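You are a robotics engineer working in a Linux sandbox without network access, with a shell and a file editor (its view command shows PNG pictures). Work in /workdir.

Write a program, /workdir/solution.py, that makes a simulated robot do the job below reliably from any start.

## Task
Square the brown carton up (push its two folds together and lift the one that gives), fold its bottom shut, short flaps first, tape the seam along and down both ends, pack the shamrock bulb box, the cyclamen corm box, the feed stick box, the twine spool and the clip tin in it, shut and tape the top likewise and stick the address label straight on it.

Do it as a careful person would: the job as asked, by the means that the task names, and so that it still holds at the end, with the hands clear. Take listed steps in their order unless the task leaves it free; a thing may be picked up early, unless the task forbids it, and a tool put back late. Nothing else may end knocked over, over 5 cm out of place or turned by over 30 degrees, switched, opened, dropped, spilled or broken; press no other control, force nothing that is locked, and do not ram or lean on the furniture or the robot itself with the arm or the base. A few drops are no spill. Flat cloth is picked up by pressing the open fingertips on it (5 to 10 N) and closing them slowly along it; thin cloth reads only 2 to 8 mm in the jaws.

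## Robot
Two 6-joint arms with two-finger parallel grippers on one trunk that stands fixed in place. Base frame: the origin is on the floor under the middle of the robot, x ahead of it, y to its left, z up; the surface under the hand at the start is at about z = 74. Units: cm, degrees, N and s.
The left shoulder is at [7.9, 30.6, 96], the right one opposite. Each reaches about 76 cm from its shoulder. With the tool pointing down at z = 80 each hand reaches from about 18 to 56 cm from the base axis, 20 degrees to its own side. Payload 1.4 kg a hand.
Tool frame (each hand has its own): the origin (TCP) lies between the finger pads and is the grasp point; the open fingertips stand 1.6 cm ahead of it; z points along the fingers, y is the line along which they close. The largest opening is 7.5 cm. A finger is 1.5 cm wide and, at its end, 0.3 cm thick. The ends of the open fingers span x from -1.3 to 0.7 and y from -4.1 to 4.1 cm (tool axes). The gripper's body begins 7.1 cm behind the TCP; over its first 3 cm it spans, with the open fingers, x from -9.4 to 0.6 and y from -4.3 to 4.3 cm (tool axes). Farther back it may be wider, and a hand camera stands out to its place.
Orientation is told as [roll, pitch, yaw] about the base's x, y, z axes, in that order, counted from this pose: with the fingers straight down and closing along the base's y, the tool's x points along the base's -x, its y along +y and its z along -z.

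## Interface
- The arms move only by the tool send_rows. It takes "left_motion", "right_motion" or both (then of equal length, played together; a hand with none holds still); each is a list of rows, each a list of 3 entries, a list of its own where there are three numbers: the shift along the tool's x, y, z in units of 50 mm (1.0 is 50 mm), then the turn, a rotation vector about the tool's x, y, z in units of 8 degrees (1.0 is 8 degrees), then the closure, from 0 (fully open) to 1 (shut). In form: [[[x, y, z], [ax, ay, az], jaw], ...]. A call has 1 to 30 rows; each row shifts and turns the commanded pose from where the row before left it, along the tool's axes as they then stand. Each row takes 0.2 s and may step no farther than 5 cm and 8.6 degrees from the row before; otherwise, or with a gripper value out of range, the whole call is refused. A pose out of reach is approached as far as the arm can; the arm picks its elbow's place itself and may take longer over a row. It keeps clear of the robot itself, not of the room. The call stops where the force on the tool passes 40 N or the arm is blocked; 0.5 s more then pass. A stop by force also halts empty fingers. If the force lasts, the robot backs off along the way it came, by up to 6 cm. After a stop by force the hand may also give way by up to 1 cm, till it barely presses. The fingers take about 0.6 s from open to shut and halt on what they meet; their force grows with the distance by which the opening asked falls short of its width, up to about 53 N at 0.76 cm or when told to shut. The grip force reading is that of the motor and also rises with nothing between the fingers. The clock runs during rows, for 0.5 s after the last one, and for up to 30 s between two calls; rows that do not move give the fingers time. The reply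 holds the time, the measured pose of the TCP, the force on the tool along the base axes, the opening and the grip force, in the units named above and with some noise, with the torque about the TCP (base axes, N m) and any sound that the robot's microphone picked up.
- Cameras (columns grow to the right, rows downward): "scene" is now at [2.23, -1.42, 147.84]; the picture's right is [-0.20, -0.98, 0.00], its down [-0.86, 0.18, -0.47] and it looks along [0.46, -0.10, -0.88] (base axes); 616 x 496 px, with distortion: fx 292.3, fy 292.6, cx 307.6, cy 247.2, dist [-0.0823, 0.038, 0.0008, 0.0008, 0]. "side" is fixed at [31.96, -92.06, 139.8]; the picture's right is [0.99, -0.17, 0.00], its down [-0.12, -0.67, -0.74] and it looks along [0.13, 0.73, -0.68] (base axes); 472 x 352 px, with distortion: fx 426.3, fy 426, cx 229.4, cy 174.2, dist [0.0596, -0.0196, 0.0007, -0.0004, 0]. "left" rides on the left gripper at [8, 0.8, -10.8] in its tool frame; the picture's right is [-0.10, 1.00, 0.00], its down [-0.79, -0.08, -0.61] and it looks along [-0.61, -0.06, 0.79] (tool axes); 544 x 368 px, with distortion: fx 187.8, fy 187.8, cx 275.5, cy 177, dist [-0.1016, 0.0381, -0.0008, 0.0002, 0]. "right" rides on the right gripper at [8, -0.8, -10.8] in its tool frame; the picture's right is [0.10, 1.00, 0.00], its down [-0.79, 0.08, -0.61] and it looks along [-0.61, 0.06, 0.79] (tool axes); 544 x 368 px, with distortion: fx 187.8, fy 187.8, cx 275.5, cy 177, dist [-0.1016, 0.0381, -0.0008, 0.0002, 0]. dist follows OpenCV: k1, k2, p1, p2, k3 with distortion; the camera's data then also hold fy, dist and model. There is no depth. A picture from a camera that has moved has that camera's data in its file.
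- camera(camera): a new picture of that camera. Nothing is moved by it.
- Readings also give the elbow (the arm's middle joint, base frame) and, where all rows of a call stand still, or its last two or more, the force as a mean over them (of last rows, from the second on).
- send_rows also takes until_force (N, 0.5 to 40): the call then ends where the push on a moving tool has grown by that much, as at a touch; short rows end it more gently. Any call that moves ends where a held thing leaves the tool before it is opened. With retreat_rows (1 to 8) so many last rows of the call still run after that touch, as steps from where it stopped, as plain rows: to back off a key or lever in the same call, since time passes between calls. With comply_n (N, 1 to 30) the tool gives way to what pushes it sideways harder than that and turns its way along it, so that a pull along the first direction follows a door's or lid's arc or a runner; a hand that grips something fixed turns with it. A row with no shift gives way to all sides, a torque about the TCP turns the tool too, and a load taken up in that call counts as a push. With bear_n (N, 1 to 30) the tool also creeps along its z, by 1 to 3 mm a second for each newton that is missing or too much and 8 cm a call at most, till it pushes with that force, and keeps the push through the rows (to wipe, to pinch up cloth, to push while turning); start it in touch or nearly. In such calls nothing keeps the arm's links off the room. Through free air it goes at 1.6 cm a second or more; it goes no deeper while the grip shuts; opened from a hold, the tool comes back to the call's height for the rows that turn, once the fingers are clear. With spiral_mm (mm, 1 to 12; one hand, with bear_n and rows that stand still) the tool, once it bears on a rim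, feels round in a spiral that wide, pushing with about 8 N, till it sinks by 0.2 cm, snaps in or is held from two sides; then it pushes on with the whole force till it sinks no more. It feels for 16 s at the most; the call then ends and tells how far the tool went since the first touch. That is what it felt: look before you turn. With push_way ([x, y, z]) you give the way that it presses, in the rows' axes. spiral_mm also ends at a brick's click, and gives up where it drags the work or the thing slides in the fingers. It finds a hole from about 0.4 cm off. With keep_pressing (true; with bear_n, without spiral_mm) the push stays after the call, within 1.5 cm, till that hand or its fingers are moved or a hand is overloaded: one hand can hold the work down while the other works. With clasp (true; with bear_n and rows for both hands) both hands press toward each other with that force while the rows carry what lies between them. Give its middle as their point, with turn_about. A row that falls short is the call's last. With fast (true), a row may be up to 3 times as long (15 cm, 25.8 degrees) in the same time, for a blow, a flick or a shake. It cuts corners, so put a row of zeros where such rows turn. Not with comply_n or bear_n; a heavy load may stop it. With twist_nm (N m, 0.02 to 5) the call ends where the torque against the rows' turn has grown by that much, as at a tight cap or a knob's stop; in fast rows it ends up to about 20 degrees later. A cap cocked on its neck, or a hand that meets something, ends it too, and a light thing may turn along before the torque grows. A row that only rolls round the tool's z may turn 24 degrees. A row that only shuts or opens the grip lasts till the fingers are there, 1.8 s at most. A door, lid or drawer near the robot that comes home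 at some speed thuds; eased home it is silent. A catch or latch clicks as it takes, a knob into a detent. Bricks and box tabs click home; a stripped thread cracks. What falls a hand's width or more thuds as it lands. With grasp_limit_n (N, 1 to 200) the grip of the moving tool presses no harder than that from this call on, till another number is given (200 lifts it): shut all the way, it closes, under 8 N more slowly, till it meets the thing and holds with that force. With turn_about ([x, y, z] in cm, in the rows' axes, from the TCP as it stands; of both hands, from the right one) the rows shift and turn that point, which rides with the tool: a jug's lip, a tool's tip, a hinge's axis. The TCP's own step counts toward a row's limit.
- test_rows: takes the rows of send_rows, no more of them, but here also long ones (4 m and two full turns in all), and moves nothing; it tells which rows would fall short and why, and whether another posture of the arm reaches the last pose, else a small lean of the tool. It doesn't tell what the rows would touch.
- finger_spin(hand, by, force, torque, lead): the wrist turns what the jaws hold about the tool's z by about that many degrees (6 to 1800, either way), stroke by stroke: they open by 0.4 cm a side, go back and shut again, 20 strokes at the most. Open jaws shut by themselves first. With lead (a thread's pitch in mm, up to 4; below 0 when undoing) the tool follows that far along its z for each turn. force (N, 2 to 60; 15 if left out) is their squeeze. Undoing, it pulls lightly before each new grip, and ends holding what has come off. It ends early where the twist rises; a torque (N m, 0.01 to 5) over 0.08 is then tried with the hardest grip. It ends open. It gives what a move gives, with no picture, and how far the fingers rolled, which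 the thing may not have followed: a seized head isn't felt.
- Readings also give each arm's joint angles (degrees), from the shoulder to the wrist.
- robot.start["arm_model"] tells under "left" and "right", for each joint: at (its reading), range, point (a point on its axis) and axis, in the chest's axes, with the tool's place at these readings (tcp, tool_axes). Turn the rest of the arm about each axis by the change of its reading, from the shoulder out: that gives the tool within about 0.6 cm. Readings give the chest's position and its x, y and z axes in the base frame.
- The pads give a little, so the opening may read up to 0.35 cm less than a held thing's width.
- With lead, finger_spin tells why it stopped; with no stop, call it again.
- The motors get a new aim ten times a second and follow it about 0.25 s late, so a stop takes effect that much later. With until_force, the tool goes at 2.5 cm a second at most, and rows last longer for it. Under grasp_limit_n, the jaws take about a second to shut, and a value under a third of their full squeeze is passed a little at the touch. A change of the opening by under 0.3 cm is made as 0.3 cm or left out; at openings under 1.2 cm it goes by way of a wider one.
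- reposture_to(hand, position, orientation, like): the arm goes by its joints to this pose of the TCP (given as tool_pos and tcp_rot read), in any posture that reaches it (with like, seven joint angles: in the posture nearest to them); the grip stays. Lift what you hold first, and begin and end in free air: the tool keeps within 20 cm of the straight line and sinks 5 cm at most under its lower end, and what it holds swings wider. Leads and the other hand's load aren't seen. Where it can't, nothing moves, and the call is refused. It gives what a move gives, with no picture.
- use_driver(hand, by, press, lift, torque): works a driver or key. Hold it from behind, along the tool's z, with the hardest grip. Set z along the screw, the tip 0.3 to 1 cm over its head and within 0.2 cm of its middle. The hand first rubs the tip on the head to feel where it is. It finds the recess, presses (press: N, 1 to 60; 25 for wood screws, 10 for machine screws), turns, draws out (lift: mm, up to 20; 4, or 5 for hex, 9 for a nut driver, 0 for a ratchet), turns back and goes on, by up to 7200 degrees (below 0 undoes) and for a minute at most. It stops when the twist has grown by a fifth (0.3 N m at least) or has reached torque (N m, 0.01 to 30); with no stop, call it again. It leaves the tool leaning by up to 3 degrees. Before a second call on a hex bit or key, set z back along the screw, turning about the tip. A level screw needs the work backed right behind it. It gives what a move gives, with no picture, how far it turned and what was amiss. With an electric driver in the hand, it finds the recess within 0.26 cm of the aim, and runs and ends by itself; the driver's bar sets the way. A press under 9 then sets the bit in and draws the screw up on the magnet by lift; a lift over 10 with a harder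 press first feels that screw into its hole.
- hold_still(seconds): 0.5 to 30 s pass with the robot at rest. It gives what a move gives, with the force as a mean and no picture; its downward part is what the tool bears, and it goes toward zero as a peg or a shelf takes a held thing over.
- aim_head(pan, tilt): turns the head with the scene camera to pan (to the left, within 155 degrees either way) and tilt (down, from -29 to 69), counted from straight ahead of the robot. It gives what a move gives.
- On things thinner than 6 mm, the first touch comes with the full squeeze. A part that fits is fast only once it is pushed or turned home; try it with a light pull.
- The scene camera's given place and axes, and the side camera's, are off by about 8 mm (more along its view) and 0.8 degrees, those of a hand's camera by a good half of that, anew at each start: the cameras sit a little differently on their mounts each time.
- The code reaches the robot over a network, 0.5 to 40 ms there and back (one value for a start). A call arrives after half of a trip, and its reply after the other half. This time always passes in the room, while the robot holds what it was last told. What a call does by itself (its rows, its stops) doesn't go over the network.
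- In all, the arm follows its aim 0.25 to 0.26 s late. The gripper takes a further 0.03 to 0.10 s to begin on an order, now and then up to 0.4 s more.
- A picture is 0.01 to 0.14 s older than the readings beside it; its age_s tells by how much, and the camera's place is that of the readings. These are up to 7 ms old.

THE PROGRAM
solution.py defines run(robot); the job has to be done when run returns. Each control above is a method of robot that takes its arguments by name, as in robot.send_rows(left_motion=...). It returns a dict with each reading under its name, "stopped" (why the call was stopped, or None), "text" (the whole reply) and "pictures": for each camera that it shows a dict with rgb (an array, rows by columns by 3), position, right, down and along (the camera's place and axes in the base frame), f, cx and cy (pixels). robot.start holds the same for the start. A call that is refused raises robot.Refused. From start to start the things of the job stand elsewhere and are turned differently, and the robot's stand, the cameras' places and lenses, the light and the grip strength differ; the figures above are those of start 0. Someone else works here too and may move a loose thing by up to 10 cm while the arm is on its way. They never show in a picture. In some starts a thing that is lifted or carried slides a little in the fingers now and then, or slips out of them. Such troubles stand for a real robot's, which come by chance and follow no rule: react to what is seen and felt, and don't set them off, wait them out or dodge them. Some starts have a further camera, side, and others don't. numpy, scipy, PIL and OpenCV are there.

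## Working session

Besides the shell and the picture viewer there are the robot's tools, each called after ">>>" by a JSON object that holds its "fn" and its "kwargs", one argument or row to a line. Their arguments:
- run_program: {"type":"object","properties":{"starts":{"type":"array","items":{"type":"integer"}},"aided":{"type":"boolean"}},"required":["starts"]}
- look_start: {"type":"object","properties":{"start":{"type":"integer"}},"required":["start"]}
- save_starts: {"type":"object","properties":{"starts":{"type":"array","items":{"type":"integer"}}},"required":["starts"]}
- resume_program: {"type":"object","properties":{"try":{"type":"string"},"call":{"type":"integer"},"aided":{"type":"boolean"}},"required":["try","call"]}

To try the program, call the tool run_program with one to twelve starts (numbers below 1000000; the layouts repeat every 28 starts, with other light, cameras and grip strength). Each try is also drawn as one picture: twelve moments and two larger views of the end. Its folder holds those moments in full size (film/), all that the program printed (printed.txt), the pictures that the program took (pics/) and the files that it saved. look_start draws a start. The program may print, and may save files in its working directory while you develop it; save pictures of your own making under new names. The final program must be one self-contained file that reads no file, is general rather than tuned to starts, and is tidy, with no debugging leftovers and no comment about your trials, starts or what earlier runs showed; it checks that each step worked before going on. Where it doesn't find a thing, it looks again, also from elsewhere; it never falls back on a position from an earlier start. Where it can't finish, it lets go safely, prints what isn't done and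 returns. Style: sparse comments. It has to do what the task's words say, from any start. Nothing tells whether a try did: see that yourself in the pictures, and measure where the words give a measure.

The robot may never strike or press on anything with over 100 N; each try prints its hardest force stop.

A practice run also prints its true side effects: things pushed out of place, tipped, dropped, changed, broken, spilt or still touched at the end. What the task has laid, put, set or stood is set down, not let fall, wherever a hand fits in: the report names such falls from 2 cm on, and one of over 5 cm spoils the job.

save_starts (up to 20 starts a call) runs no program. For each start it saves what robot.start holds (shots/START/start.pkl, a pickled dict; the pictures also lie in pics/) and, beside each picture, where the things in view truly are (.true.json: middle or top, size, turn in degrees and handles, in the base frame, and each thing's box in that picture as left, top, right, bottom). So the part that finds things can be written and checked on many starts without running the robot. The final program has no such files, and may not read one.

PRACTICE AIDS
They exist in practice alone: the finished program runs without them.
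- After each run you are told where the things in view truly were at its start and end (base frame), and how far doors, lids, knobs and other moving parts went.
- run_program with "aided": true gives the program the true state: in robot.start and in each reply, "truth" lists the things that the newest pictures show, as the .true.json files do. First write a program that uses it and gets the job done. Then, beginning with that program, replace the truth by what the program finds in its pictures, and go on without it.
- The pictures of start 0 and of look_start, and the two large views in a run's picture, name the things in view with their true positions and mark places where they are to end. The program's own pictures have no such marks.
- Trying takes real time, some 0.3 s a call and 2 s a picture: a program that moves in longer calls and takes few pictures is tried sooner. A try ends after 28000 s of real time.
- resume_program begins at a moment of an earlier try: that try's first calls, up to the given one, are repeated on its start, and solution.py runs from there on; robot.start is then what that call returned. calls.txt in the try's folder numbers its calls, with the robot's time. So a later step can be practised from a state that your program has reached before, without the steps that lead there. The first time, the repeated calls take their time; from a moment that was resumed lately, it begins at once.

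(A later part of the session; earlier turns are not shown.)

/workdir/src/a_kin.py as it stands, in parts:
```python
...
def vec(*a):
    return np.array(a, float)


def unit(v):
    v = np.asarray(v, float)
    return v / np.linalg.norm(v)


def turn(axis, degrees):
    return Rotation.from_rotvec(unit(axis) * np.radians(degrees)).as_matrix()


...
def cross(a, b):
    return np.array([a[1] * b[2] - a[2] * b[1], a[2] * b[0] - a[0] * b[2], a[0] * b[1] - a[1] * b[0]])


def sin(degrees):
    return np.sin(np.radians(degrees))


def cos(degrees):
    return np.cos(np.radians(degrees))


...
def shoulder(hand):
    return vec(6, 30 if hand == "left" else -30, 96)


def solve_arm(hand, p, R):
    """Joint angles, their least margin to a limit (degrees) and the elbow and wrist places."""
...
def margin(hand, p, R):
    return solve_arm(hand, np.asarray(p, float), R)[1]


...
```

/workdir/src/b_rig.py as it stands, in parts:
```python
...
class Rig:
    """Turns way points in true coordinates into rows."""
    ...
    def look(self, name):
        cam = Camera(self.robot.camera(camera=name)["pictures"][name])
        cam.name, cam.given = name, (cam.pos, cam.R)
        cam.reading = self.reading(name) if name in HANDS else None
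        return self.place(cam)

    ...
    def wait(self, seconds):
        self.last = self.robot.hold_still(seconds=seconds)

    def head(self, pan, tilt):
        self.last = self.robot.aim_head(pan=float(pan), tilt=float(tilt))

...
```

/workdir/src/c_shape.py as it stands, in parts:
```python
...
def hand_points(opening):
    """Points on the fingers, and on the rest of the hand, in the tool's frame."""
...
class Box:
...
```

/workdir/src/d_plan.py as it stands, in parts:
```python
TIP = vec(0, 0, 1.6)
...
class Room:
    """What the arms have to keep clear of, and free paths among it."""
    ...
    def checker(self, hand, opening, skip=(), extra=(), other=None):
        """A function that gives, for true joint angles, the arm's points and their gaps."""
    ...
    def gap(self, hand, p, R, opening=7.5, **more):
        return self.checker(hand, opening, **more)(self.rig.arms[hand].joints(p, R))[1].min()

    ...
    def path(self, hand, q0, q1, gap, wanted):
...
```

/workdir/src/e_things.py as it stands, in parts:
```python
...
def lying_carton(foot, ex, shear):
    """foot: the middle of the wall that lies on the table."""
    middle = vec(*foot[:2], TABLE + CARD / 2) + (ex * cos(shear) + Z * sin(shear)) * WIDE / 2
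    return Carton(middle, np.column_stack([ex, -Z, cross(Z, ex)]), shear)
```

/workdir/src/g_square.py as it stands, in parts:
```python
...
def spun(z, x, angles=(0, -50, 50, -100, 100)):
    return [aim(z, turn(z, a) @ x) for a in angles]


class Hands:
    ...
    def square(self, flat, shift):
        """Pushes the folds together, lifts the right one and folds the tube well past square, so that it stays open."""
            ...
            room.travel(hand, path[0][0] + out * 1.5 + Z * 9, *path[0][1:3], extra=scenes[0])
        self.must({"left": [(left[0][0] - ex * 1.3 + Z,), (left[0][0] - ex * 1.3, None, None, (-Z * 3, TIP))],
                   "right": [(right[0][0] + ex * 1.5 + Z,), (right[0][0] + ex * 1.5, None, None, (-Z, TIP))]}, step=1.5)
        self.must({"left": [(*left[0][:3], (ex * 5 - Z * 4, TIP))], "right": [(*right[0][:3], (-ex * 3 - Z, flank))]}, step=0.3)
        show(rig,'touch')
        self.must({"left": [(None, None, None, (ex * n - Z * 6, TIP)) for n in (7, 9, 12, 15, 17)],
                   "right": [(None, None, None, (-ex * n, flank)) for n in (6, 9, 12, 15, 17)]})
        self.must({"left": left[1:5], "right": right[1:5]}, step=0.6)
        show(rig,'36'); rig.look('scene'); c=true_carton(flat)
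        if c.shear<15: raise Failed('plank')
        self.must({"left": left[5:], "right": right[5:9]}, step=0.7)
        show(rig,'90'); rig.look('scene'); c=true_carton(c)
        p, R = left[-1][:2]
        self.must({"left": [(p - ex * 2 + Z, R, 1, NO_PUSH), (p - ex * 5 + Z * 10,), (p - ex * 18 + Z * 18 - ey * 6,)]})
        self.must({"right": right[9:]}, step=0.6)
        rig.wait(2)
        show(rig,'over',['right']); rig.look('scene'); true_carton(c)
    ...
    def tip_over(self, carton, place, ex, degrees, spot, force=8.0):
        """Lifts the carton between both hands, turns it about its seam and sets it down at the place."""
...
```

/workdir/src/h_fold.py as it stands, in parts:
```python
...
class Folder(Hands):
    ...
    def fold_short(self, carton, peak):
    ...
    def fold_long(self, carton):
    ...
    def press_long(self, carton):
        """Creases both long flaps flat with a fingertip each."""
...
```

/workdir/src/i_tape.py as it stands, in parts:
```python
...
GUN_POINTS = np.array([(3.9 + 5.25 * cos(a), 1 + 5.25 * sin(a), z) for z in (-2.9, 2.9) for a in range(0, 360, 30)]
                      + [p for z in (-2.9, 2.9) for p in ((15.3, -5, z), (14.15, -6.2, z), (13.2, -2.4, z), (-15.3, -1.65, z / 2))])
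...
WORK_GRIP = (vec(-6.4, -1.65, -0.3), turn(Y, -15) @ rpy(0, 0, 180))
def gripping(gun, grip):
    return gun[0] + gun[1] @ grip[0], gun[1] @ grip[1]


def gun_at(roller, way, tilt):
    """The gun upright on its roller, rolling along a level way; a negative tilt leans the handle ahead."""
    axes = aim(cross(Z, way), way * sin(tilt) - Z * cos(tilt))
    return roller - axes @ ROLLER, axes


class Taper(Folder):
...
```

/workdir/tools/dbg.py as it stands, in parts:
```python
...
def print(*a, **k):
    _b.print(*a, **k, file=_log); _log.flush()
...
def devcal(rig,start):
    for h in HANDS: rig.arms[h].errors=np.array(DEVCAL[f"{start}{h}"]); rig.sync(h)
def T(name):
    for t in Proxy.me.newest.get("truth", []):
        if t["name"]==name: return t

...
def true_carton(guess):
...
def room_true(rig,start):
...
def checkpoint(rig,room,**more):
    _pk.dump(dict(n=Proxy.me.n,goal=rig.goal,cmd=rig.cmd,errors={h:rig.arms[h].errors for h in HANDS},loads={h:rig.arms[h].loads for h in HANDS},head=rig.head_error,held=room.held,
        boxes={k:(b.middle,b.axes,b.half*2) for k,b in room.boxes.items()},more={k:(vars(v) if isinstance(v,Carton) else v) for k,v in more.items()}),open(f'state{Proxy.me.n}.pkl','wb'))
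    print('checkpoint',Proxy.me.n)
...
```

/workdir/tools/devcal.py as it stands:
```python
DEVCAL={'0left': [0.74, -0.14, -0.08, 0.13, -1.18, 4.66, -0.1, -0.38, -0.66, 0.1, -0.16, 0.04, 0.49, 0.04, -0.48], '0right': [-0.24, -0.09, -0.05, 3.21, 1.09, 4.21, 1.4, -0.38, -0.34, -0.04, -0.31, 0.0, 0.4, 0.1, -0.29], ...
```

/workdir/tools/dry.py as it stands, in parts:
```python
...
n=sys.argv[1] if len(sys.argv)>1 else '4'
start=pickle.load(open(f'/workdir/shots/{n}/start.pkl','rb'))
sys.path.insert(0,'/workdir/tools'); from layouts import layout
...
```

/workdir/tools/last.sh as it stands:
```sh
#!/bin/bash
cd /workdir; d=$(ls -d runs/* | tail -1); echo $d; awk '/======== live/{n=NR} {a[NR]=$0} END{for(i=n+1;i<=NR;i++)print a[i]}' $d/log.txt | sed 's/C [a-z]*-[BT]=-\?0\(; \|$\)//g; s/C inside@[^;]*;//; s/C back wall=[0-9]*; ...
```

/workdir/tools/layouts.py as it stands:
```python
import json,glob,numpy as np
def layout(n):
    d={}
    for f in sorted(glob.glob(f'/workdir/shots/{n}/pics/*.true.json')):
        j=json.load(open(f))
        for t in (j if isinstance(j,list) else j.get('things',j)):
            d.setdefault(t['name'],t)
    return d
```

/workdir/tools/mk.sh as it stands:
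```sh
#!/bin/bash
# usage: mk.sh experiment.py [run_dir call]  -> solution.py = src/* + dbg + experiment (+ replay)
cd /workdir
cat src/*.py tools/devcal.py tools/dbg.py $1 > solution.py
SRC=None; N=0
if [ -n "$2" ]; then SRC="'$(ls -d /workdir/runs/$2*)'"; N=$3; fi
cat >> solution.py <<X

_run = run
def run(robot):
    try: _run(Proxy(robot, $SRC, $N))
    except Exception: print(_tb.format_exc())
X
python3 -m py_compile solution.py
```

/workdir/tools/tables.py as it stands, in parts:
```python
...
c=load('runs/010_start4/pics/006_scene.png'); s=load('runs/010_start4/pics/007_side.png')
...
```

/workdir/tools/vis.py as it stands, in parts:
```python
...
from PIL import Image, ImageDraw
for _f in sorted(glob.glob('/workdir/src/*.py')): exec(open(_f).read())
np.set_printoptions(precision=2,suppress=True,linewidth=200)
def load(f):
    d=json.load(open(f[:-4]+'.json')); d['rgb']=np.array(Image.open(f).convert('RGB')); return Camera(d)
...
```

```bash
cd /workdir && python3 - <<'E'
import sys; sys.path.insert(0,'tools')
from layouts import layout
for k,v in layout(4).items():
    if 'flap' in k or 'wall' in k: continue
    print(v)
E
ls runs | tail -5; ls runs/045*; tools/last.sh | cut -c1-220
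```

```text
{'name': 'brown carton', 'centre': [49.5, -6.5, 74.2], 'size': [24.0, 10.1, 0.4], 'yaw': -90.0, 'tilt': 0, 'foot_top_z': [74.0, 74.3], 'box': [-36, 194, 94, 228]}
{'name': 'shamrock bulb box', 'centre': [50.2, 33.1, 76.0], 'size': [7.5, 4.8, 4.0], 'yaw': 86.0, 'tilt': 0, 'foot_top_z': [74.0, 78.0], 'box': [158, 195, 183, 215]}
{'name': 'brown carton inside', 'top': [45.0, -6.5, 82.8], 'size': [22.8, 15.8], 'yaw': -90.0}
{'name': 'cyclamen corm box', 'centre': [58.4, 27.0, 76.0], 'size': [7.5, 4.8, 4.0], 'yaw': 121.0, 'tilt': 0, 'foot_top_z': [74.0, 78.0]}
{'name': 'feed stick box', 'centre': [41.2, 25.3, 75.2], 'size': [9.0, 4.2, 2.4], 'yaw': 130.0, 'tilt': 0, 'foot_top_z': [74.0, 76.4], 'box': [113, 158, 152, 199]}
{'name': 'twine spool', 'centre': [69.4, 27.5, 75.9], 'size': [4.8, 4.8, 3.8], 'yaw': 145.0, 'tilt': 0, 'foot_top_z': [74.0, 77.8]}
{'name': 'clip tin', 'centre': [39.6, 13.8, 75.5], 'size': [5.4, 5.4, 3.0], 'yaw': -174.0, 'tilt': 0, 'foot_top_z': [74.0, 77.0], 'box': [55, 165, 96, 193]}
{'name': 'address label', 'centre': [59.0, 14.0, 81.5], 'size': [7.6, 11.4, 0.0], 'yaw': -90.0, 'tilt': 0, 'foot_top_z': [81.4, 81.6], 'box': [85, 240, 140, 269]}
{'name': 'spider plantlet', 'centre': [49.9, 73.3, 79.8], 'size': [4.5, 4.8, 10.3], 'yaw': 90.0, 'tilt': 0, 'foot_top_z': [74.7, 85.0]}
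041_start4
042_start4
043_start4
044_start4
045_start4
calls.txt
film
film.png
log.txt
pics
printed.txt
rec.pkl
solution.py
state126.pkl
state134.pkl
runs/045_start4
#124 corner r p[ 38.3  15.9 105.1] e[-0.2  0.   0.6] rpy[-81. -32.  83.] er[ 1.5 -0.2  0.2] F[-0.1 -0.1 -3.4] m16 o2.17
     carton [ 43.8 -14.1  87.6] moved[-0.  0. -0.] turned[ 0. -0. -0.] shear 90 flaps [[90, 90, 90, 90], [1, 0, 1, 0]] (7 parts, res 0.1)
     T: red tape gun@[39.7, 9.5, 102.3] y-79.0 t90
     model [ 39.2   9.7 102.9]
     roller -15.2 -0.0 -2.0
checkpoint 126
#128 touch r p[ 38.4  14.5 104.2] e[-0.4  0.4 -0.2] rpy[-81. -31.  83.] er[0.6 0.1 0.3] F[ 0.   1.8 -4.1] m17 o2.17
     carton [ 43.8 -14.2  87.6] moved[-0.  -0.2 -0. ] turned[0. 0. 0.] shear 90 flaps [[90, 90, 90, 90], [1, 0, 1, 0]] (7 parts, res 0.1)
     T: red tape gun@[39.6, 8.3, 101.5] y-79.0 t90
     model [ 39.3   8.3 102.2]
     roller -13.6 -0.3 -2.6
#132 down r p[ 38.5  14.  101.4] e[-0.5  0.3  0.8] rpy[-81. -33.  84.] er[ 2.2 -0.3  0.4] F[-0.6  1.  -3.4] m17 o2.17
     carton [ 43.8 -14.4  87.6] moved[-0.  -0.3 -0. ] turned[0. 0. 0.] shear 90 flaps [[90, 90, 90, 90], [1, 0, 1, 0]] (7 parts, res 0.1)
     T: red tape gun@[39.6, 7.8, 98.6] y-78.0 t91
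     model [39.4  7.8 99.2]
     roller -13.5 -0.1 -5.8
checkpoint 134
#136 off r p[ 38.   17.1 101.1] e[-0.3  0.   0.5] rpy[-81. -32.  83.] er[1.2 0.1 0.4] F[-0.4 -2.5 -4.2] m16 o2.17
     carton [ 43.8 -14.4  87.6] moved[-0.  -0.3 -0. ] turned[0. 0. 0.] shear 90 flaps [[90, 90, 90, 90], [1, 0, 1, 0]] (7 parts, res 0.1)
     T: red tape gun@[39.4, 10.7, 98.4] y-79.0 t90
     model [39.  10.9 99. ]
     roller -16.4 -0.1 -5.9
#141 tilt r p[ 39.4   9.6 104.3] e[-0.4  0.2 -0.1] rpy[-74. -46.  79.] er[ 0.5  0.1 -0. ] F[ 0.   0.8 -4.6] m24 o2.17
     carton [ 44.  -14.8  87.6] moved[ 0.1 -0.7 -0. ] turned[-0. -0.  1.] shear 90 flaps [[90, 90, 90, 90], [1, 0, 1, 0]] (7 parts, res 0.1)
     T: red tape gun@[40.3, 4.1, 100.0] y-79.0 t90
     model [ 40.1   4.2 100.6]
     roller -13.1 -0.3 -6.2
#145 tilt r p[ 40.1   5.9 106.9] e[-0.3  0.4  0.3] rpy[-64. -60.  71.] er[ 1.2 -0.6  0.2] F[ 0.5  2.8 -3.1] m31 o2.17
     carton [ 44.  -15.3  87.6] moved[ 0.1 -1.2  0. ] turned[-0.  0.  1.] shear 90 flaps [[90, 90, 90, 90], [1, 0, 1, 0]] (7 parts, res 0.1)
     T: red tape gun@[40.9, 1.6, 101.3] y-78.0 t91
     model [ 40.7   1.6 101.9]
     roller -14.1 0.0 -5.8
#150 away r p[ 39.1  12.  113.1] e[-0.1 -0.2  0.5] rpy[-64. -60.  71.] er[ 0.9 -0.4  0.4] F[-0.3 -2.3 -4.8] m27 o2.17
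     carton [ 44.  -15.3  87.6] moved[ 0.1 -1.2 -0. ] turned[-0.  0.  1.] shear 90 flaps [[90, 90, 90, 90], [1, 0, 1, 0]] (7 parts, res 0.1)
     T: red tape gun@[40.1, 7.6, 107.4] y-78.0 t90
     model [ 39.7   7.6 108.2]
     roller -20.1 0.1 0.4
```

View /workdir/start0/pics/000_scene.png

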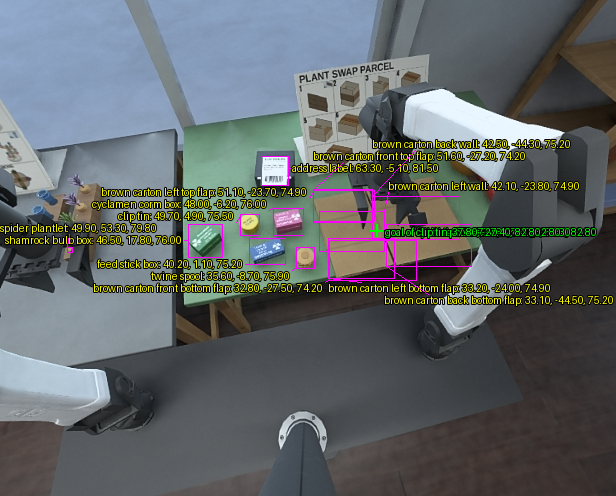

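```bash
cd /workdir && ls runs/045*/pics | tail -20 | tr '\n' ' '; python3 tools/mont.py v/a.png 3 1 crop=100,40,444,300 $(ls runs/045*/pics/*_left.png | tail -6); cat tools/mont.py
```

```text
171_scene.json 171_scene.png 172_left.json 172_left.png 175_scene.json 175_scene.png 176_left.json 176_left.png 180_scene.json 180_scene.png 181_left.json 181_left.png 184_scene.json 184_scene.png 185_left.json 185_left.png 189_scene.json 189_scene.png 190_left.json 190_left.png import sys,glob
from PIL import Image, ImageDraw
# mont.py out cols scale [crop=l,t,r,b] files...
out,cols,scale=sys.argv[1],int(sys.argv[2]),float(sys.argv[3]); fs=sys.argv[4:]; crop=None
ims=[]
for f in fs:
    if f.startswith('crop='):
        crop=tuple(map(int,f[5:].split(','))) if f[5:] else None; continue
    im=Image.open(f).convert('RGB')
    if crop: im=im.crop(crop)
    im=im.resize((int(im.width*scale),int(im.height*scale)),Image.LANCZOS)
    ImageDraw.Draw(im).text((3,3),f.split('/')[-1][:-4],fill=(255,255,0)); ims.append(im)
w=max(i.width for i in ims);h=max(i.height for i in ims)
W=Image.new('RGB',(w*min(cols,len(ims)),h*((len(ims)+cols-1)//cols)))
for k,i in enumerate(ims): W.paste(i,((k%cols)*w,(k//cols)*h))
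W.save(out)
```

View /workdir/v/a.png

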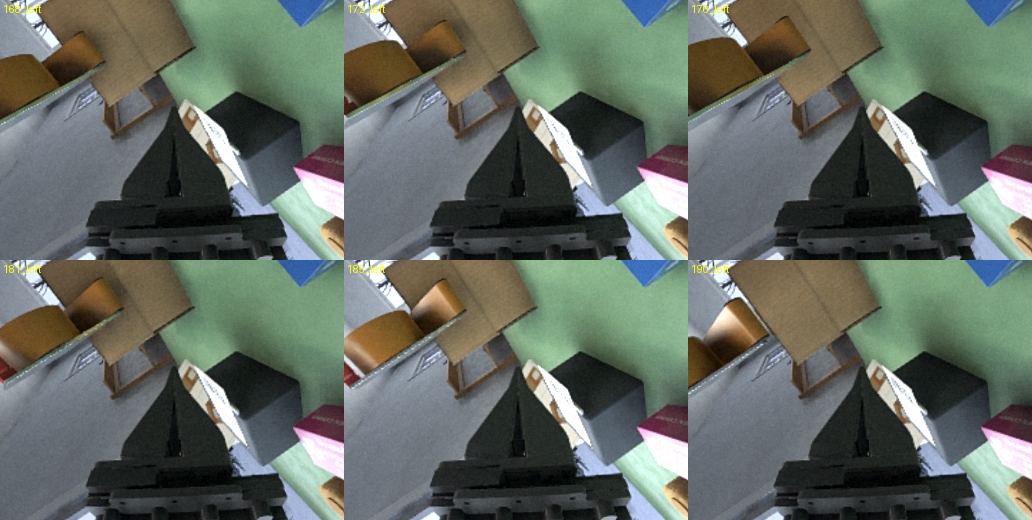

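```bash
cd /workdir && cat > tools/off.py <<'E'
"""Offline access to src: from off import *"""
import glob,pickle,sys,numpy as np
exec(''.join(open(f).read() for f in sorted(glob.glob('/workdir/src/*.py'))))
np.set_printoptions(precision=2, suppress=True, linewidth=200)
def report(*a,**k): pass
def heading(a): return vec(cos(a),sin(a),0)
class FakeRobot:
    def __init__(s,n=4): s.start=pickle.load(open(f'/workdir/shots/{n}/start.pkl','rb'))
E
cat > /tmp/s.py <<'E'
import sys; sys.path.insert(0,'/workdir/tools')
from off import *
rig=Rig(FakeRobot()); room=Room(rig); room.held['right']=(GUN_POINTS-WORK_GRIP[0])@WORK_GRIP[1]
room.boxes['table']=Box((65,-15,70),np.eye(3),(70,120,8))
for topz in (92.9,84.5):
  for W,hd in (((44,-14),-82),((44,-22),-75),((48,-14),-70),((40,-14),-90),((48,-22),-60),((36,-20),-85)):
    ex=heading(hd); ey=cross(Z,ex); top=vec(*W,topz)
    rs=[gripping(gun_at(top+ex*s+Z*z,-ex,th),WORK_GRIP)+(1,) for s,z,th in ((-14.8,.5,-56),(-13.5,-2,-58),(-13.5,-6,-58),(-13.5,-6,-35))]
    mr=[round(margin('right',*r[:2])) for r in [gripping(gun_at(top+ex*s+Z*z,-ex,th),WORK_GRIP) for s,z,th in ((13.5,-5.5,12),(13.3,2.2,10),(0,1.3,0),(-10,1.3,-35))]+rs]
    box=Box(top-Z*5,np.column_stack([ex,ey,Z]),(24.7,17.7,10))
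    chk=[room.checker('left',0.0,other=r) for r in rs]; own=room.checker('left',0.0,other=False,extra=[box])
    best=[]
    for s in (-9,-5,0,4):
      for t in (-6,0,6):
        tip=top+ex*s+ey*t; u=unit((tip-shoulder('left'))*vec(1,1,0))
        for lean in (10,25,40,55):
          for az in (-40,0,40):
            z=turn(Z,az)@u*sin(lean)-Z*cos(lean)
            for R in spun(z,-u,(0,-60,60,-95,95)):
                p=tip-R@TIP; q,m=solve_arm('left',p,R)[:2]
                if m<10: continue
                g=min(c(q)[1].min() for c in chk[:3]); g2=chk[3](q)[1].min()
                best.append((round(g,1),round(g2,1),round(m),s,t,lean,az,round(q[5])))
    best.sort(reverse=True); print(topz,W,hd,mr,[tuple(map(float,b)) for b in best[:2]])
E
python3 /tmp/s.py
```

```text
92.9 (44, -14) -82 [48, 62, 63, 28, 15, 15, 15, 26] [(-2.6, -4.4, 15.0, 4.0, 0.0, 40.0, -40.0, -98.0), (-2.8, -4.7, 17.0, 4.0, 0.0, 55.0, -40.0, -19.0)]
92.9 (44, -22) -75 [41, 43, 61, 39, 22, 22, 22, 35] [(-3.2, -3.5, 19.0, -9.0, 6.0, 25.0, 0.0, -91.0), (-3.3, -3.8, 10.0, 0.0, 0.0, 55.0, -40.0, 37.0)]
92.9 (48, -14) -70 [50, 52, 70, 42, 25, 26, 26, 38] [(-2.6, -4.7, 12.0, -5.0, 6.0, 40.0, 40.0, -50.0), (-2.7, -4.0, 27.0, 4.0, 6.0, 55.0, 0.0, 0.0)]
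92.9 (40, -14) -90 [37, 56, 56, 19, -31, -15, 9, 17] [(-2.8, -7.1, 34.0, -9.0, -6.0, 25.0, 40.0, 53.0), (-3.0, -4.6, 14.0, 4.0, 0.0, 40.0, -40.0, -63.0)]
92.9 (48, -22) -60 [33, 34, 55, 57, 35, 35, 35, 45] [(-0.0, 2.3, 32.0, -9.0, 6.0, 55.0, -40.0, -19.0), (-0.5, 1.1, 21.0, -9.0, 6.0, 40.0, -40.0, -97.0)]
92.9 (36, -20) -85 [41, 45, 50, 20, 9, 9, 9, 18] [(-3.0, -4.7, 13.0, -9.0, 6.0, 25.0, 40.0, -56.0), (-3.1, -4.4, 19.0, -9.0, 0.0, 25.0, -40.0, 1.0)]
84.5 (44, -14) -82 [34, 47, 44, 28, 15, 15, 15, 26] [(-1.0, -2.6, 28.0, -9.0, 6.0, 25.0, -40.0, -90.0), (-1.0, -2.7, 43.0, -9.0, 6.0, 40.0, -40.0, -5.0)]
84.5 (44, -22) -75 [41, 43, 42, 39, 22, 22, 22, 35] [(-2.1, -6.2, 67.0, -9.0, -6.0, 40.0, 0.0, 0.0), (-2.2, -3.0, 56.0, -9.0, 6.0, 40.0, 0.0, -57.0)]
84.5 (48, -14) -70 [50, 52, 52, 42, 25, 26, 26, 38] [(-0.4, -3.6, 28.0, -9.0, -6.0, 25.0, 40.0, -90.0), (-0.6, -5.3, 25.0, 0.0, 0.0, 25.0, 0.0, -91.0)]
84.5 (40, -14) -90 [20, 35, 40, 19, 1, 9, 9, 17] [(-0.9, -3.8, 13.0, 0.0, 6.0, 40.0, -40.0, -6.0), (-1.0, -4.5, 20.0, 4.0, 6.0, 40.0, -40.0, -98.0)]
84.5 (48, -22) -60 [33, 34, 54, 40, 35, 35, 30, 32] [(0.4, 2.0, 18.0, -5.0, 6.0, 40.0, -40.0, -98.0), (0.3, 2.3, 43.0, -9.0, 6.0, 55.0, -40.0, -19.0)]
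84.5 (36, -20) -85 [24, 39, 32, 20, 9, 9, 9, 18] [(-1.0, -3.4, 18.0, -9.0, 6.0, 10.0, 40.0, -92.0), (-1.0, -3.6, 19.0, -9.0, 0.0, 10.0, -40.0, -54.0)]
```

View /workdir/v/lay.png

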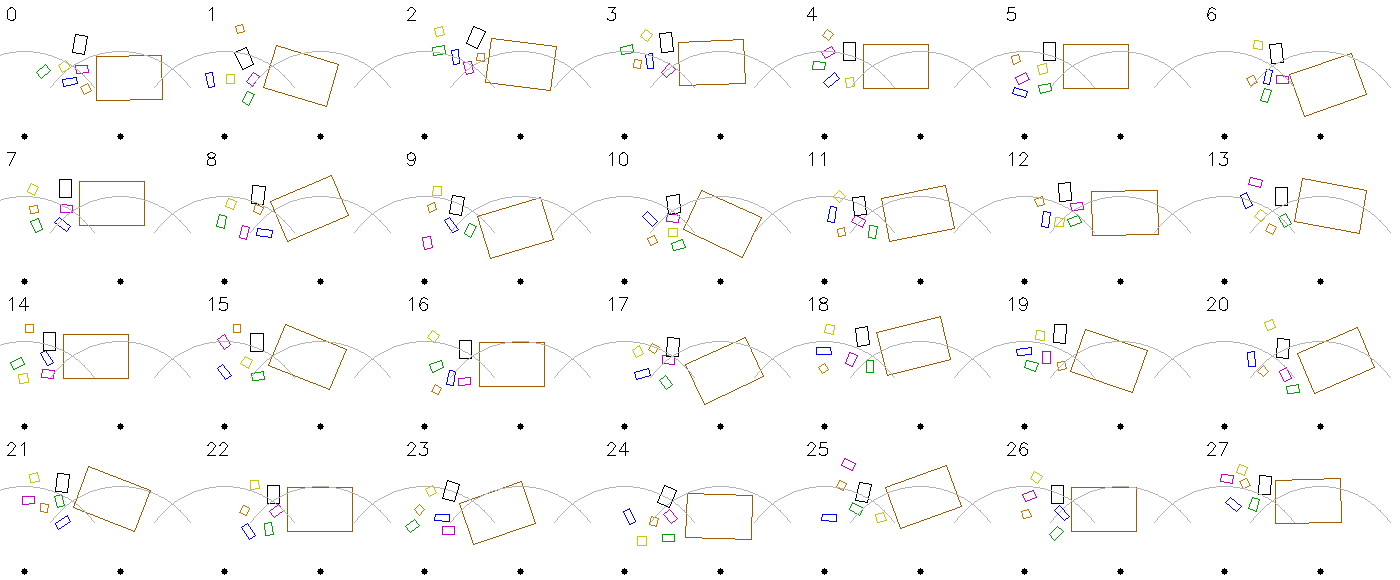

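```bash
cd /workdir && cat > /tmp/s.py <<'E'
import sys; sys.path.insert(0,'/workdir/tools')
from off import *
from multiprocessing import Pool
rig=Rig(FakeRobot()); room=Room(rig); room.held['right']=(GUN_POINTS-WORK_GRIP[0])@WORK_GRIP[1]
room.boxes['table']=Box((55,-15,70),np.eye(3),(70,120,8))
def job(a):
  W,hd=a; out=f'{W} {hd}'
  for topz in (92.9,84.5):
    ex=heading(hd); ey=cross(Z,ex); top=vec(*W,topz)
    rs=[gripping(gun_at(top+ex*s+Z*z,-ex,th),WORK_GRIP)+(1,) for s,z,th in ((-14.8,.5,-56),(-13.5,-2,-58),(-13.5,-6,-58),(-13.5,-6,-35))]
    al=[gripping(gun_at(top+ex*s+Z*z,-ex,th),WORK_GRIP) for s,z,th in ((13.5,-5.5,12),(13.3,2.2,10),(0,1.3,0),(-10,1.3,-35))]+rs
    mr=min(margin('right',*r[:2]) for r in al); gr=min(room.gap('right',*r[:2],2.2,other=False,skip=['table']) for r in al)
    chk=[room.checker('left',0.0,other=r) for r in rs]
    best=[(-9,)]
    for s in (-9,-5,2) if mr>8 else ():
      for t in (6,):
        tip=top+ex*s+ey*t; u=unit((tip-shoulder('left'))*vec(1,1,0))
        for lean in (25,40,55,68):
          for az in (-60,-30,0):
            z=turn(Z,az)@u*sin(lean)-Z*cos(lean)
            for R in spun(z,-u,(0,-60,60,-95,95)):
                p=tip-R@TIP; q,m=solve_arm('left',p,R)[:2]
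                if m<12 or (hand_points(0.)[1]@R.T+p)[:,2].min()<84: continue
                g=min(c(q)[1].min() for c in chk)
                best.append((round(g,1),round(m),s,lean,az,round(q[5])))
    out+=f' | m{mr:.0f} g{gr:.0f} '+' '.join(f'{float(v):g}' for v in max(best))
  return out
print('\n'.join(Pool(8).map(job,[((x,y),hd) for hd in (-60,-50,-40,-25) for x in (38,44,50) for y in (-28,-18,-8)])))
E
nproc; OMP_NUM_THREADS=1 python3 /tmp/s.py
```

```text
2
(38, -28) -60 | m19 g-3 2.9 24 -9 68 -60 37 | m15 g-3 1 15 2 40 0 -92
(38, -18) -60 | m18 g-3 4 22 -5 68 -60 -73 | m18 g-3 3.5 32 -5 55 -60 -5
(38, -8) -60 | m18 g-3 2.1 21 -9 68 -60 -5 | m18 g-3 3.4 32 2 40 -60 -55
(44, -28) -60 | m25 g3 1 23 -9 68 -60 69 | m18 g3 0.8 19 -5 40 -30 -99
(44, -18) -60 | m27 g1 2.6 23 -9 68 -60 -16 | m27 g1 2.4 31 -9 55 -60 -5
(44, -8) -60 | m25 g-0 0.1 21 -9 68 -60 -66 | m25 g-0 1.3 32 -5 25 -60 -86
(50, -28) -60 | m12 g6 0.1 15 -5 68 -30 -39 | m22 g6 -0.5 27 -9 55 -30 -20
(50, -18) -60 | m35 g4 1.8 21 -9 68 -60 -76 | m35 g4 -0.1 46 -9 40 -30 -63
(50, -8) -60 | m32 g3 -2.4 22 -9 68 -60 -72 | m32 g2 -0.6 28 -9 25 -30 -90
(38, -28) -50 | m17 g-2 3.2 24 -9 68 -60 38 | m7 g-2 -9
(38, -18) -50 | m21 g-6 6.5 13 2 68 -60 36 | m21 g-6 4.1 35 -5 55 -60 -5
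(38, -8) -50 | m23 g-6 4.9 23 2 55 -60 -95 | m23 g-6 4.9 40 2 40 -60 57
(44, -28) -50 | m4 g0 -9 | m8 g0 -9
(44, -18) -50 | m28 g-2 5.2 22 -5 68 -60 -75 | m25 g-2 2.8 19 2 40 -30 -99
(44, -8) -50 | m31 g-2 3.7 14 -5 68 -60 -104 | m31 g-2 3.3 35 -5 55 -60 -3
(50, -28) -50 | m-35 g6 -9 | m11 g6 0.7 35 -9 55 -30 -20
(50, -18) -50 | m13 g3 2.7 24 -9 68 -60 38 | m25 g3 0.7 20 -5 40 -30 -98
(50, -8) -50 | m31 g2 2.5 22 -9 68 -60 -14 | m38 g2 2.4 26 -5 55 -60 -6
(38, -28) -40 | m-20 g-2 -9 | m-2 g-2 -9
(38, -18) -40 | m21 g-5 8.2 21 2 68 -60 -77 | m13 g-5 5 20 2 40 -30 -98
(38, -8) -40 | m27 g-8 7.8 22 2 68 -60 -14 | m27 g-8 6.9 35 2 55 -60 -4
(44, -28) -40 | m-43 g3 -9 | m-7 g-1 -9
(44, -18) -40 | m16 g-3 5.9 22 -5 68 -60 -74 | m14 g-3 4.4 20 -5 55 -60 -6
(44, -8) -40 | m33 g-4 6.5 23 2 68 -60 -18 | m29 g-4 6 18 2 55 -60 -6
(50, -28) -40 | m-74 g6 -9 | m-38 g0 -9
(50, -18) -40 | m-34 g3 -9 | m16 g3 2.8 18 -9 55 -60 -6
(50, -8) -40 | m-16 g1 -9 | m27 g1 3.7 33 -5 55 -60 -5
(38, -28) -25 | m-78 g-2 -9 | m-40 g-3 -9
(38, -18) -25 | m-19 g-3 -9 | m-2 g-3 -9
(38, -8) -25 | m23 g-6 10.1 22 2 68 -60 -13 | m15 g-6 9.2 35 2 55 -60 -3
(44, -28) -25 | m-111 g4 -9 | m-73 g-9 -9
(44, -18) -25 | m-53 g-1 -9 | m-17 g-1 -9
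(44, -8) -25 | m-26 g-5 -9 | m15 g-5 8.9 30 2 55 -60 -5
(50, -28) -25 | m-149 g3 -9 | m-111 g-6 -9
(50, -18) -25 | m-93 g4 -9 | m-57 g-0 -9
(50, -8) -25 | m-68 g1 -9 | m-33 g1 -9
```

```bash
cd /workdir && sed -i 's/^MAST = .*/MAST = Box((0, 0, 115), np.eye(3), (8, 8, 70))/' src/d_plan.py && cat > /tmp/s.py <<'E'
import sys; sys.path.insert(0,'/workdir/tools')
from off import *
from multiprocessing import Pool
from scipy.optimize import minimize
rig=Rig(FakeRobot()); room=Room(rig); room.held['right']=(GUN_POINTS-WORK_GRIP[0])@WORK_GRIP[1]
def job(a):
  W,hd=a; out=f'{W} {hd}'
  for topz in (92.9,84.5):
    ex=heading(hd); ey=cross(Z,ex); top=vec(*W,topz)
    rs=[gripping(gun_at(top+ex*s+Z*z,-ex,th),WORK_GRIP)+(1,) for s,z,th in ((-4,1.3,-15),(-10,1.3,-35),(-14.8,.5,-54),(-13.5,-6,-54),(-13.5,-6,-35))]
    al=[gripping(gun_at(top+ex*s+Z*z,-ex,th),WORK_GRIP) for s,z,th in ((13.5,-5.5,12),(13.3,2.2,10),(0,1.3,0))]+rs
    mr=min(margin('right',*r[:2]) for r in al); gr=min(room.gap('right',*r[:2],2.2,other=False,skip=['table']) for r in al)
    chk=[room.checker('left',0.0,other=r) for r in rs]
    def ev(x):
        s,lean,az,roll=x; tip=top+ex*s+ey*7; u=unit((tip-shoulder('left'))*vec(1,1,0))
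        z=turn(Z,az)@u*sin(lean)-Z*cos(lean); R=spun(z,-Z,(roll,))[0]; p=tip-R@TIP; q,m=solve_arm('left',p,R)[:2]
        pts=chk[0](q)[0]; far=np.linalg.norm(pts-tip,axis=1)>8
        g=min(c(q)[1][far].min() for c in chk); low=pts[far,2].min()-topz
        return g,m,low
    def f(x):
        g,m,low=ev(x); return -min(g,6)+max(0,14-m)*.5+max(0,1.5-low)*2+max(0,-9-x[0])+max(0,x[0]-8)+max(0,x[1]-75)
    r=min((minimize(f,x0,method='Nelder-Mead',options=dict(maxfev=90,initial_simplex=np.array(x0)+np.vstack([np.zeros(4),np.diag([4,10,15,25])]))) for x0 in ((-7,50,-45,0),(-7,60,-50,70),(-7,60,-50,-70))),key=lambda r:r.fun)
    g,m,low=ev(r.x)
    out+=f' | m{mr:.0f} g{gr:.0f} L{g:.1f} m{m:.0f} {r.x.round()}'
  return out
print('\n'.join(Pool(2).map(job,[((x,y),hd) for hd in (-70,-62,-54) for x in (42,47) for y in (-32,-24,-14)])))
E
OMP_NUM_THREADS=1 python3 /tmp/s.py; cat tools/tables.py | head -30
```

```text
(42, -32) -70 | m25 g7 L0.8 m14 [ -9.  50. -25. -69.] | m20 g4 L0.9 m29 [ -9.  50. -25. -70.]
(42, -24) -70 | m23 g5 L-2.0 m14 [ -7.  53. -44. -50.] | m23 g4 L-0.1 m45 [ -9.  52. -39. -54.]
(42, -14) -70 | m20 g4 L-3.0 m49 [ -7.  43. -39.  33.] | m20 g4 L-0.7 m53 [ -9.  45. -44. -16.]
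(47, -32) -70 | m29 g10 L-1.1 m15 [ -9.  56. -19. -53.] | m26 g9 L-1.3 m15 [ -9.  50. -22. -90.]
(47, -24) -70 | m30 g8 L-3.1 m18 [ -9.  53. -36. -50.] | m30 g8 L-1.8 m29 [ -9.  49. -36. -90.]
(47, -14) -70 | m25 g7 L-2.9 m43 [ -9.  47. -49.  19.] | m25 g6 L-1.9 m52 [ -9.  39. -24. -44.]
(42, -32) -62 | m21 g5 L1.9 m14 [-10.  53. -37. -49.] | m12 g3 L2.0 m14 [ -9.  53. -40. -51.]
(42, -24) -62 | m26 g3 L2.6 m15 [ -9.  53. -51. -51.] | m26 g3 L3.1 m14 [ -9.  53. -57. -50.]
(42, -14) -62 | m24 g2 L0.6 m34 [ -9.  53. -59. -56.] | m24 g2 L2.9 m36 [ -9.  50. -65. -67.]
(47, -32) -62 | m16 g10 L-0.2 m22 [ -8.  52.  -5. -52.] | m17 g6 L0.2 m20 [ -8.  49. -12. -51.]
(47, -24) -62 | m31 g7 L1.0 m14 [ -9.  52. -40. -60.] | m30 g6 L1.4 m17 [ -9.  52. -47. -52.]
(47, -14) -62 | m30 g5 L-1.7 m26 [ -9.  53. -56. -52.] | m30 g5 L-0.2 m53 [ -9.  50. -35. -67.]
(42, -32) -54 | m5 g4 L2.6 m14 [ -9.  53. -37. -50.] | m3 g2 L3.1 m14 [ -9.  50. -40. -67.]
(42, -24) -54 | m24 g1 L3.5 m14 [ -8.  51. -49. -62.] | m17 g1 L4.2 m16 [ -9.  53. -60. -51.]
(42, -14) -54 | m27 g0 L3.9 m24 [ -9.  53. -65. -52.] | m27 g0 L4.7 m15 [ -5.  49. -66. -82.]
(47, -32) -54 | m-26 g8 L2.2 m14 [-10.  55. -33. -52.] | m6 g5 L1.4 m17 [ -9.  52. -30. -45.]
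(47, -24) -54 | m25 g6 L2.5 m17 [ -9.  53. -44. -50.] | m21 g5 L3.1 m15 [ -9.  52. -51. -46.]
(47, -14) -54 | m35 g4 L2.5 m32 [ -9.  52. -56. -54.] | m35 g4 L3.8 m19 [ -9.  50. -65. -69.]
exec(open('tools/vis.py').read()); sys.path.insert(0,'tools')
from layouts import *
out={}
for n in range(28):
    c=load(f'shots/{n}/pics/000_scene.png'); im=np.log(cv2.GaussianBlur(c.rgb.astype(np.float32),(0,0),1)+4)
    g=((im[...,1]-im[...,0]>.12)&(im[...,1]-im[...,2]>.1)).astype(np.uint8)
    g=cv2.morphologyEx(g,cv2.MORPH_OPEN,np.ones((5,5)))
    k,lab,st,_=cv2.connectedComponentsWithStats(g); big=[i for i in range(1,k) if st[i,4]>1200]
    v,u=np.nonzero(np.isin(lab,big)); P=c.on_plane(np.c_[u,v],74.)
    f=np.percentile(P[:,0],.5); l=np.percentile(P[:,1],99.7)
    d=layout(n); L=d['address label']; b=np.radians(L['yaw']); e=np.array([np.cos(b),np.sin(b)]); e2=np.array([-e[1],e[0]]); q=np.array(L['centre'][:2])
    cs=np.array([q+e*s+e2*t for s in(-6,6) for t in(-3.3,8.5)]+[q+e*s-e2*5.7 for s in(-3.8,3.8)])
    print(f"{n:2d} front {f:.0f} left {l:.0f} feeder x {cs[:,0].min():.0f} y {cs[:,1].min():.0f}..{cs[:,1].max():.0f} gap {cs[:,0].min()-f:.0f}",end=' | ' if n%2==0 else '\n')
c=load('runs/010_start4/pics/006_scene.png'); s=load('runs/010_start4/pics/007_side.png')
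for z in(70,80,85,89): print(z,c.on_plane(np.array([[160,395],[445,357]]),float(z)).round(0).tolist(), s.on_plane(np.array([[100,102],[98,170]]),float(z)).round(0).tolist())
```

```bash
cd /workdir && cat > exp/e22.py <<'E'
def heading(a): return vec(cos(a),sin(a),0)
def run(robot):
    rig=Rig(robot); devcal(rig,4); room=room_true(rig,4); H=Taper(rig,room)
    room.boxes['gun']=Box((53,-48,77),turn(Z,10),(26,13,6))
    t=T('brown carton'); flat=lying_carton(t['centre'],heading(t['yaw']),2)
    rig.head(-10,52)
    c=H.square(flat,8)
    rig.wait(2); rig.look('scene'); c=true_carton(c)
    c=H.tip_over(c,(44,-19),heading(-56),-90,(-2.5,-1.5))
    rig.wait(2); rig.look('scene'); c=true_carton(c); checkpoint(rig,room,c=c)
    c=H.fold_short(c,130); rig.look('scene'); c=true_carton(c); checkpoint(rig,room,c=c)
    c=H.fold_long(c); rig.look('scene'); c=true_carton(c); checkpoint(rig,room,c=c)
    c=H.press_long(c); rig.look('scene'); H.carton=c=true_carton(c); checkpoint(rig,room,c=c)
E
tools/mk.sh exp/e22.py && python3 tools/dry.py 4 | cut -c1-150
```

```text
 right cost 0.2 margins [61, 55, 50, 44, 39, 34, 30, 26, 19, 15, 15, 15] z [ 0.24  0.1  -0.96] [ 0.39 -0.66 -0.65] x [-0.97  0.04 -0.24] [-0.92 -0.28 
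 left cost 0.7 margins [45, 45, 45] z [ 0.41 -0.35 -0.84] [ 0.41 -0.35 -0.84] x [-0.64 -0.77 -0.  ] [-0.64 -0.77 -0.  ]
 left cost 3.7 margins [45, 45, 45, 44, 43, 43, 40, 35, 35] z [ 0.41 -0.35 -0.84] [ 0.41 -0.29 -0.86] x [-0.64 -0.77 -0.  ] [-0.62 -0.78 -0.04]
Traceback (most recent call last):
  File "/workdir/solution.py", line 981, in run
  File "/workdir/solution.py", line 971, in run
  File "/workdir/solution.py", line 609, in square
<run_path>.Failed: plank

 1s
```

```bash
cd /workdir && sed -i "s/c=true_carton(flat)/c=true_carton(lying_carton(foot,ex,36))/" src/g_square.py && tools/mk.sh exp/e22.py && python3 tools/dry.py 4 | cut -c1-170 | tail -n +4
```

```text
 left cost 2.1 margins [11, 11, 13, 24, 27, 23, 15, 15, 15] z [-0.03 -1.   -0.04] [ 0.56 -0.82 -0.11] x [ 1.   -0.03 -0.  ] [-0.06  0.09 -0.99]
 right cost 0.1 margins [26, 26, 26, 24, 20, 17, 16, 16, 16] z [ 0.53  0.76 -0.38] [ 0.27  0.91 -0.3 ] x [-0.77  0.24 -0.59] [-0.89  0.12 -0.43]
!! right margin -10 at [ 54.7 -32.2  89.2] [-20.  82.  14.  97.  72. -41.]
checkpoint 33
flap3 left cost 0.1 margins [70, 74, 66, 57, 48, 39, 29, 19, 11, 10] z [ 0.46 -0.68 -0.57] [ 0.21 -0.31 -0.93] x [-0.32  0.48 -0.82] [-0.52  0.77 -0.38]
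flap1 right cost 1.6 margins [16, 15, 15, 15, 15, 16, 15, 16, 16, 16] z [ 0.24  0.06 -0.97] [-0.05  0.2  -0.98] x [ 0.29 -0.96  0.01] [ 0.32 -0.92 -0.21]
!! right margin -8 at [ 52.7 -31.8 100.5] [   2.   29.   63.   74.    3. -106.]
checkpoint 39
pinch0 left cost 0.3 margins [50, 49, 46, 39, 32, 24, 17] z [ 0.55 -0.82 -0.17] [ 0.41 -0.91 -0.04] x [-0.1   0.14 -0.98] [-0.89 -0.39 -0.24]
!! right margin -14 at [ 43.2 -13.7  92.2] [ 7. 52. 56. 91. 30. 56.]
!! right margin -14 at [ 47.5 -24.7 102.7] [-8. 33. 59. 83. 27. 56.]
pinch2 left cost 0.3 margins [53, 51, 46, 39, 31, 23, 15] z [ 0.55 -0.82 -0.17] [ 0.69 -0.72 -0.04] x [-0.1   0.14 -0.98] [ 0.7   0.68 -0.24]
checkpoint 62
flap2 right cost 0.3 margins [15, 15, 15, 15, 15, 15] z [ 0.15  0.55 -0.82] [ 0.02  0.39 -0.92] x [-0.3  -0.76 -0.57] [-0.38 -0.85 -0.37]
flap0 left cost 0.7 margins [51, 50, 50, 51, 42, 44] z [ 0.6  -0.6  -0.52] [ 0.56 -0.5  -0.66] x [ 0.25  0.76 -0.59] [ 0.17  0.85 -0.5 ]
checkpoint 68
 8s
```

```bash
cd /workdir && python3 tools/tables.py | head -14; cat tools/layouts.py tools/vis.py; python3 - <<'E'
import sys; sys.path.insert(0,'/workdir/tools')
from layouts import layout
for n in range(28):
    d=layout(n); g=[v for k,v in d.items() if 'gun' in k]; c=d['brown carton']
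    it=sorted((round(v['centre'][1]),round(v['centre'][0])) for k,v in d.items() if k.endswith(('box','spool','tin')))
    print(n,'C',[round(v) for v in c['centre'][:2]],round(c['yaw']),'G',[([round(x) for x in v['centre'][:2]],round(v['yaw'])) for v in g],'items',[(x,y) for y,x in it[:2]])
E
```

```text
 0 front 30 left 26 feeder x 57 y -13..1 gap 27 |  1 front 24 left 48 feeder x 48 y 11..26 gap 24
 2 front 34 left 30 feeder x 61 y -11..4 gap 27 |  3 front 35 left 34 feeder x 59 y -3..10 gap 24
 4 front 29 left 44 feeder x 53 y 8..20 gap 25 |  5 front 29 left 42 feeder x 53 y 8..20 gap 24
 6 front 23 left 26 feeder x 52 y -9..4 gap 28 |  7 front 33 left 34 feeder x 58 y -2..10 gap 25
 8 front 28 left 41 feeder x 54 y 2..15 gap 26 |  9 front 22 left 36 feeder x 47 y 2..16 gap 25
10 front 24 left 31 feeder x 48 y -8..6 gap 24 | 11 front 30 left 35 feeder x 47 y 2..15 gap 17
12 front 35 left 31 feeder x 56 y -2..11 gap 21 | 13 front 29 left 25 feeder x 53 y -12..0 gap 24
14 front 30 left 46 feeder x 53 y 8..20 gap 23 | 15 front 28 left 40 feeder x 53 y 3..15 gap 25
16 front 24 left 35 feeder x 48 y -2..10 gap 24 | 17 front 24 left 32 feeder x 50 y -7..6 gap 26
18 front 35 left 42 feeder x 56 y -1..13 gap 22 | 19 front 26 left 41 feeder x 58 y 1..14 gap 32
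20 front 25 left 27 feeder x 49 y -13..-1 gap 24 | 21 front 28 left 35 feeder x 55 y -1..12 gap 27
22 front 24 left 30 feeder x 48 y -7..5 gap 24 | 23 front 24 left 45 feeder x 50 y 5..20 gap 26
24 front 20 left 37 feeder x 46 y -6..10 gap 26 | 25 front 29 left 36 feeder x 49 y -2..12 gap 20
26 front 24 left 39 feeder x 48 y 3..15 gap 24 | 27 front 35 left 35 feeder x 54 y -2..11 gap 19
import json,glob,numpy as np
def layout(n):
    d={}
    for f in sorted(glob.glob(f'/workdir/shots/{n}/pics/*.true.json')):
        j=json.load(open(f))
        for t in (j if isinstance(j,list) else j.get('things',j)):
            d.setdefault(t['name'],t)
    return d
import json,sys,glob,pickle
import numpy as np, cv2
from PIL import Image, ImageDraw
for _f in sorted(glob.glob('/workdir/src/*.py')): exec(open(_f).read())
np.set_printoptions(precision=2,suppress=True,linewidth=200)
def load(f):
    d=json.load(open(f[:-4]+'.json')); d['rgb']=np.array(Image.open(f).convert('RGB')); return Camera(d)
def tri(obs):
    A=np.zeros((3,3));b=np.zeros(3)
    for c,px in obs:
        d=unit(c.rays(np.array(px,float))); M=np.eye(3)-np.outer(d,d); A+=M;b+=M@c.pos
    p=np.linalg.solve(A,b)
    return p,[np.round(c.project(p)-px,1) for c,px in obs]
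def ortho(c,o,ex,ey,w,h,res=0.1):
    u,v=np.meshgrid(np.arange(0,w,res),np.arange(0,h,res))
    px=c.project(o+u[...,None]*ex+v[...,None]*ey).astype(np.float32)
    return cv2.remap(c.rgb,px[...,0],px[...,1],cv2.INTER_CUBIC)
def records(run):
    out=[]
    with open(glob.glob(f'/workdir/runs/{run}*')[0]+'/rec.pkl','rb') as f:
        while True:
            try: out.append(pickle.load(f))
            except EOFError: break
    return out
def cam_of(rec,name=None):
    P=rec[2]['pictures']; d=dict(P[name] if name else list(P.values())[0]); d['rgb']=cv2.imdecode(d['rgb'],1); return Camera(d)
def thing(rec,name):
    for t in rec[2].get('truth',[]):
        if t['name']==name: return t
def pose_of(rec,h): return np.array(rec[2][h+'_tool_pos']),rpy(*rec[2][h+'_tcp_rot'])
0 C [42, -27] -89 G [] items [(36, -9), (48, -6)]Traceback (most recent call last):
  File "<stdin>", line 4, in <module>
KeyError: 'brown carton'
```

```bash
cd /workdir && python3 - <<'E'
import sys,numpy as np; sys.path.insert(0,'/workdir/tools')
from layouts import layout
for n in range(28):
    d=layout(n); g=[v for k,v in d.items() if 'gun' in k]
    c=d.get('brown carton'); 
    if c is None:
        c=d['brown carton inside']; c=dict(centre=c['top'],yaw=c['yaw'])
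    it=sorted((round(v['centre'][1]),round(v['centre'][0])) for k,v in d.items() if k.endswith(('box','spool','tin')))
    print(n,'C',*[round(v) for v in c['centre'][:2]],round(c['yaw']),'G',*[(*[round(x) for x in v['centre'][:2]],round(v['yaw'])) for v in g],'I',*[f'{x},{y}' for y,x in it[:2]],end=' | ' if n%2==0 else '\n')
E
```

```text
0 C 42 -27 -89 G I 36,-9 48,-6 | 1 C 42 -9 -107 G I 42,12 30,15
2 C 48 -22 -97 G I 55,-6 49,2 | 3 C 47 -16 -88 G I 47,2 53,14
4 C 50 -6 -90 G I 40,14 41,25 | 5 C 45 -6 -90 G I 36,17 48,18
6 C 36 -27 -71 G I 42,-6 43,2 | 7 C 50 -16 -90 G I 52,4 42,6
8 C 48 -16 -67 G I 36,5 51,9 | 9 C 37 -19 -73 G I 38,1 41,13
10 C 42 -22 -115 G I 29,-4 46,-1 | 11 C 47 -20 -79 G I 37,0 44,8
12 C 49 -24 -89 G I 53,-3 44,-2 | 13 C 50 -28 -100 G I 44,-8 39,1
14 C 45 -6 -90 G I 39,15 49,16 | 15 C 52 -14 -112 G I 37,8 46,16
16 C 40 -16 -90 G I 34,5 36,13 | 17 C 37 -25 -65 G I 48,2 33,4
18 C 50 -19 -76 G I 43,1 48,13 | 19 C 45 -14 -109 G I 44,6 49,16
20 C 44 -32 -67 G I 29,-13 38,-8 | 21 C 50 -15 -111 G I 37,6 50,8
22 C 40 -22 -90 G I 44,-3 33,2 | 23 C 40 -8 -71 G I 32,14 40,19
24 C 40 -21 -92 G I 40,1 27,2 | 25 C 50 -24 -70 G I 40,-6 45,10
26 C 40 -12 -90 G I 42,6 30,10 | 27 C 45 -14 -89 G I 48,11 61,17
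```

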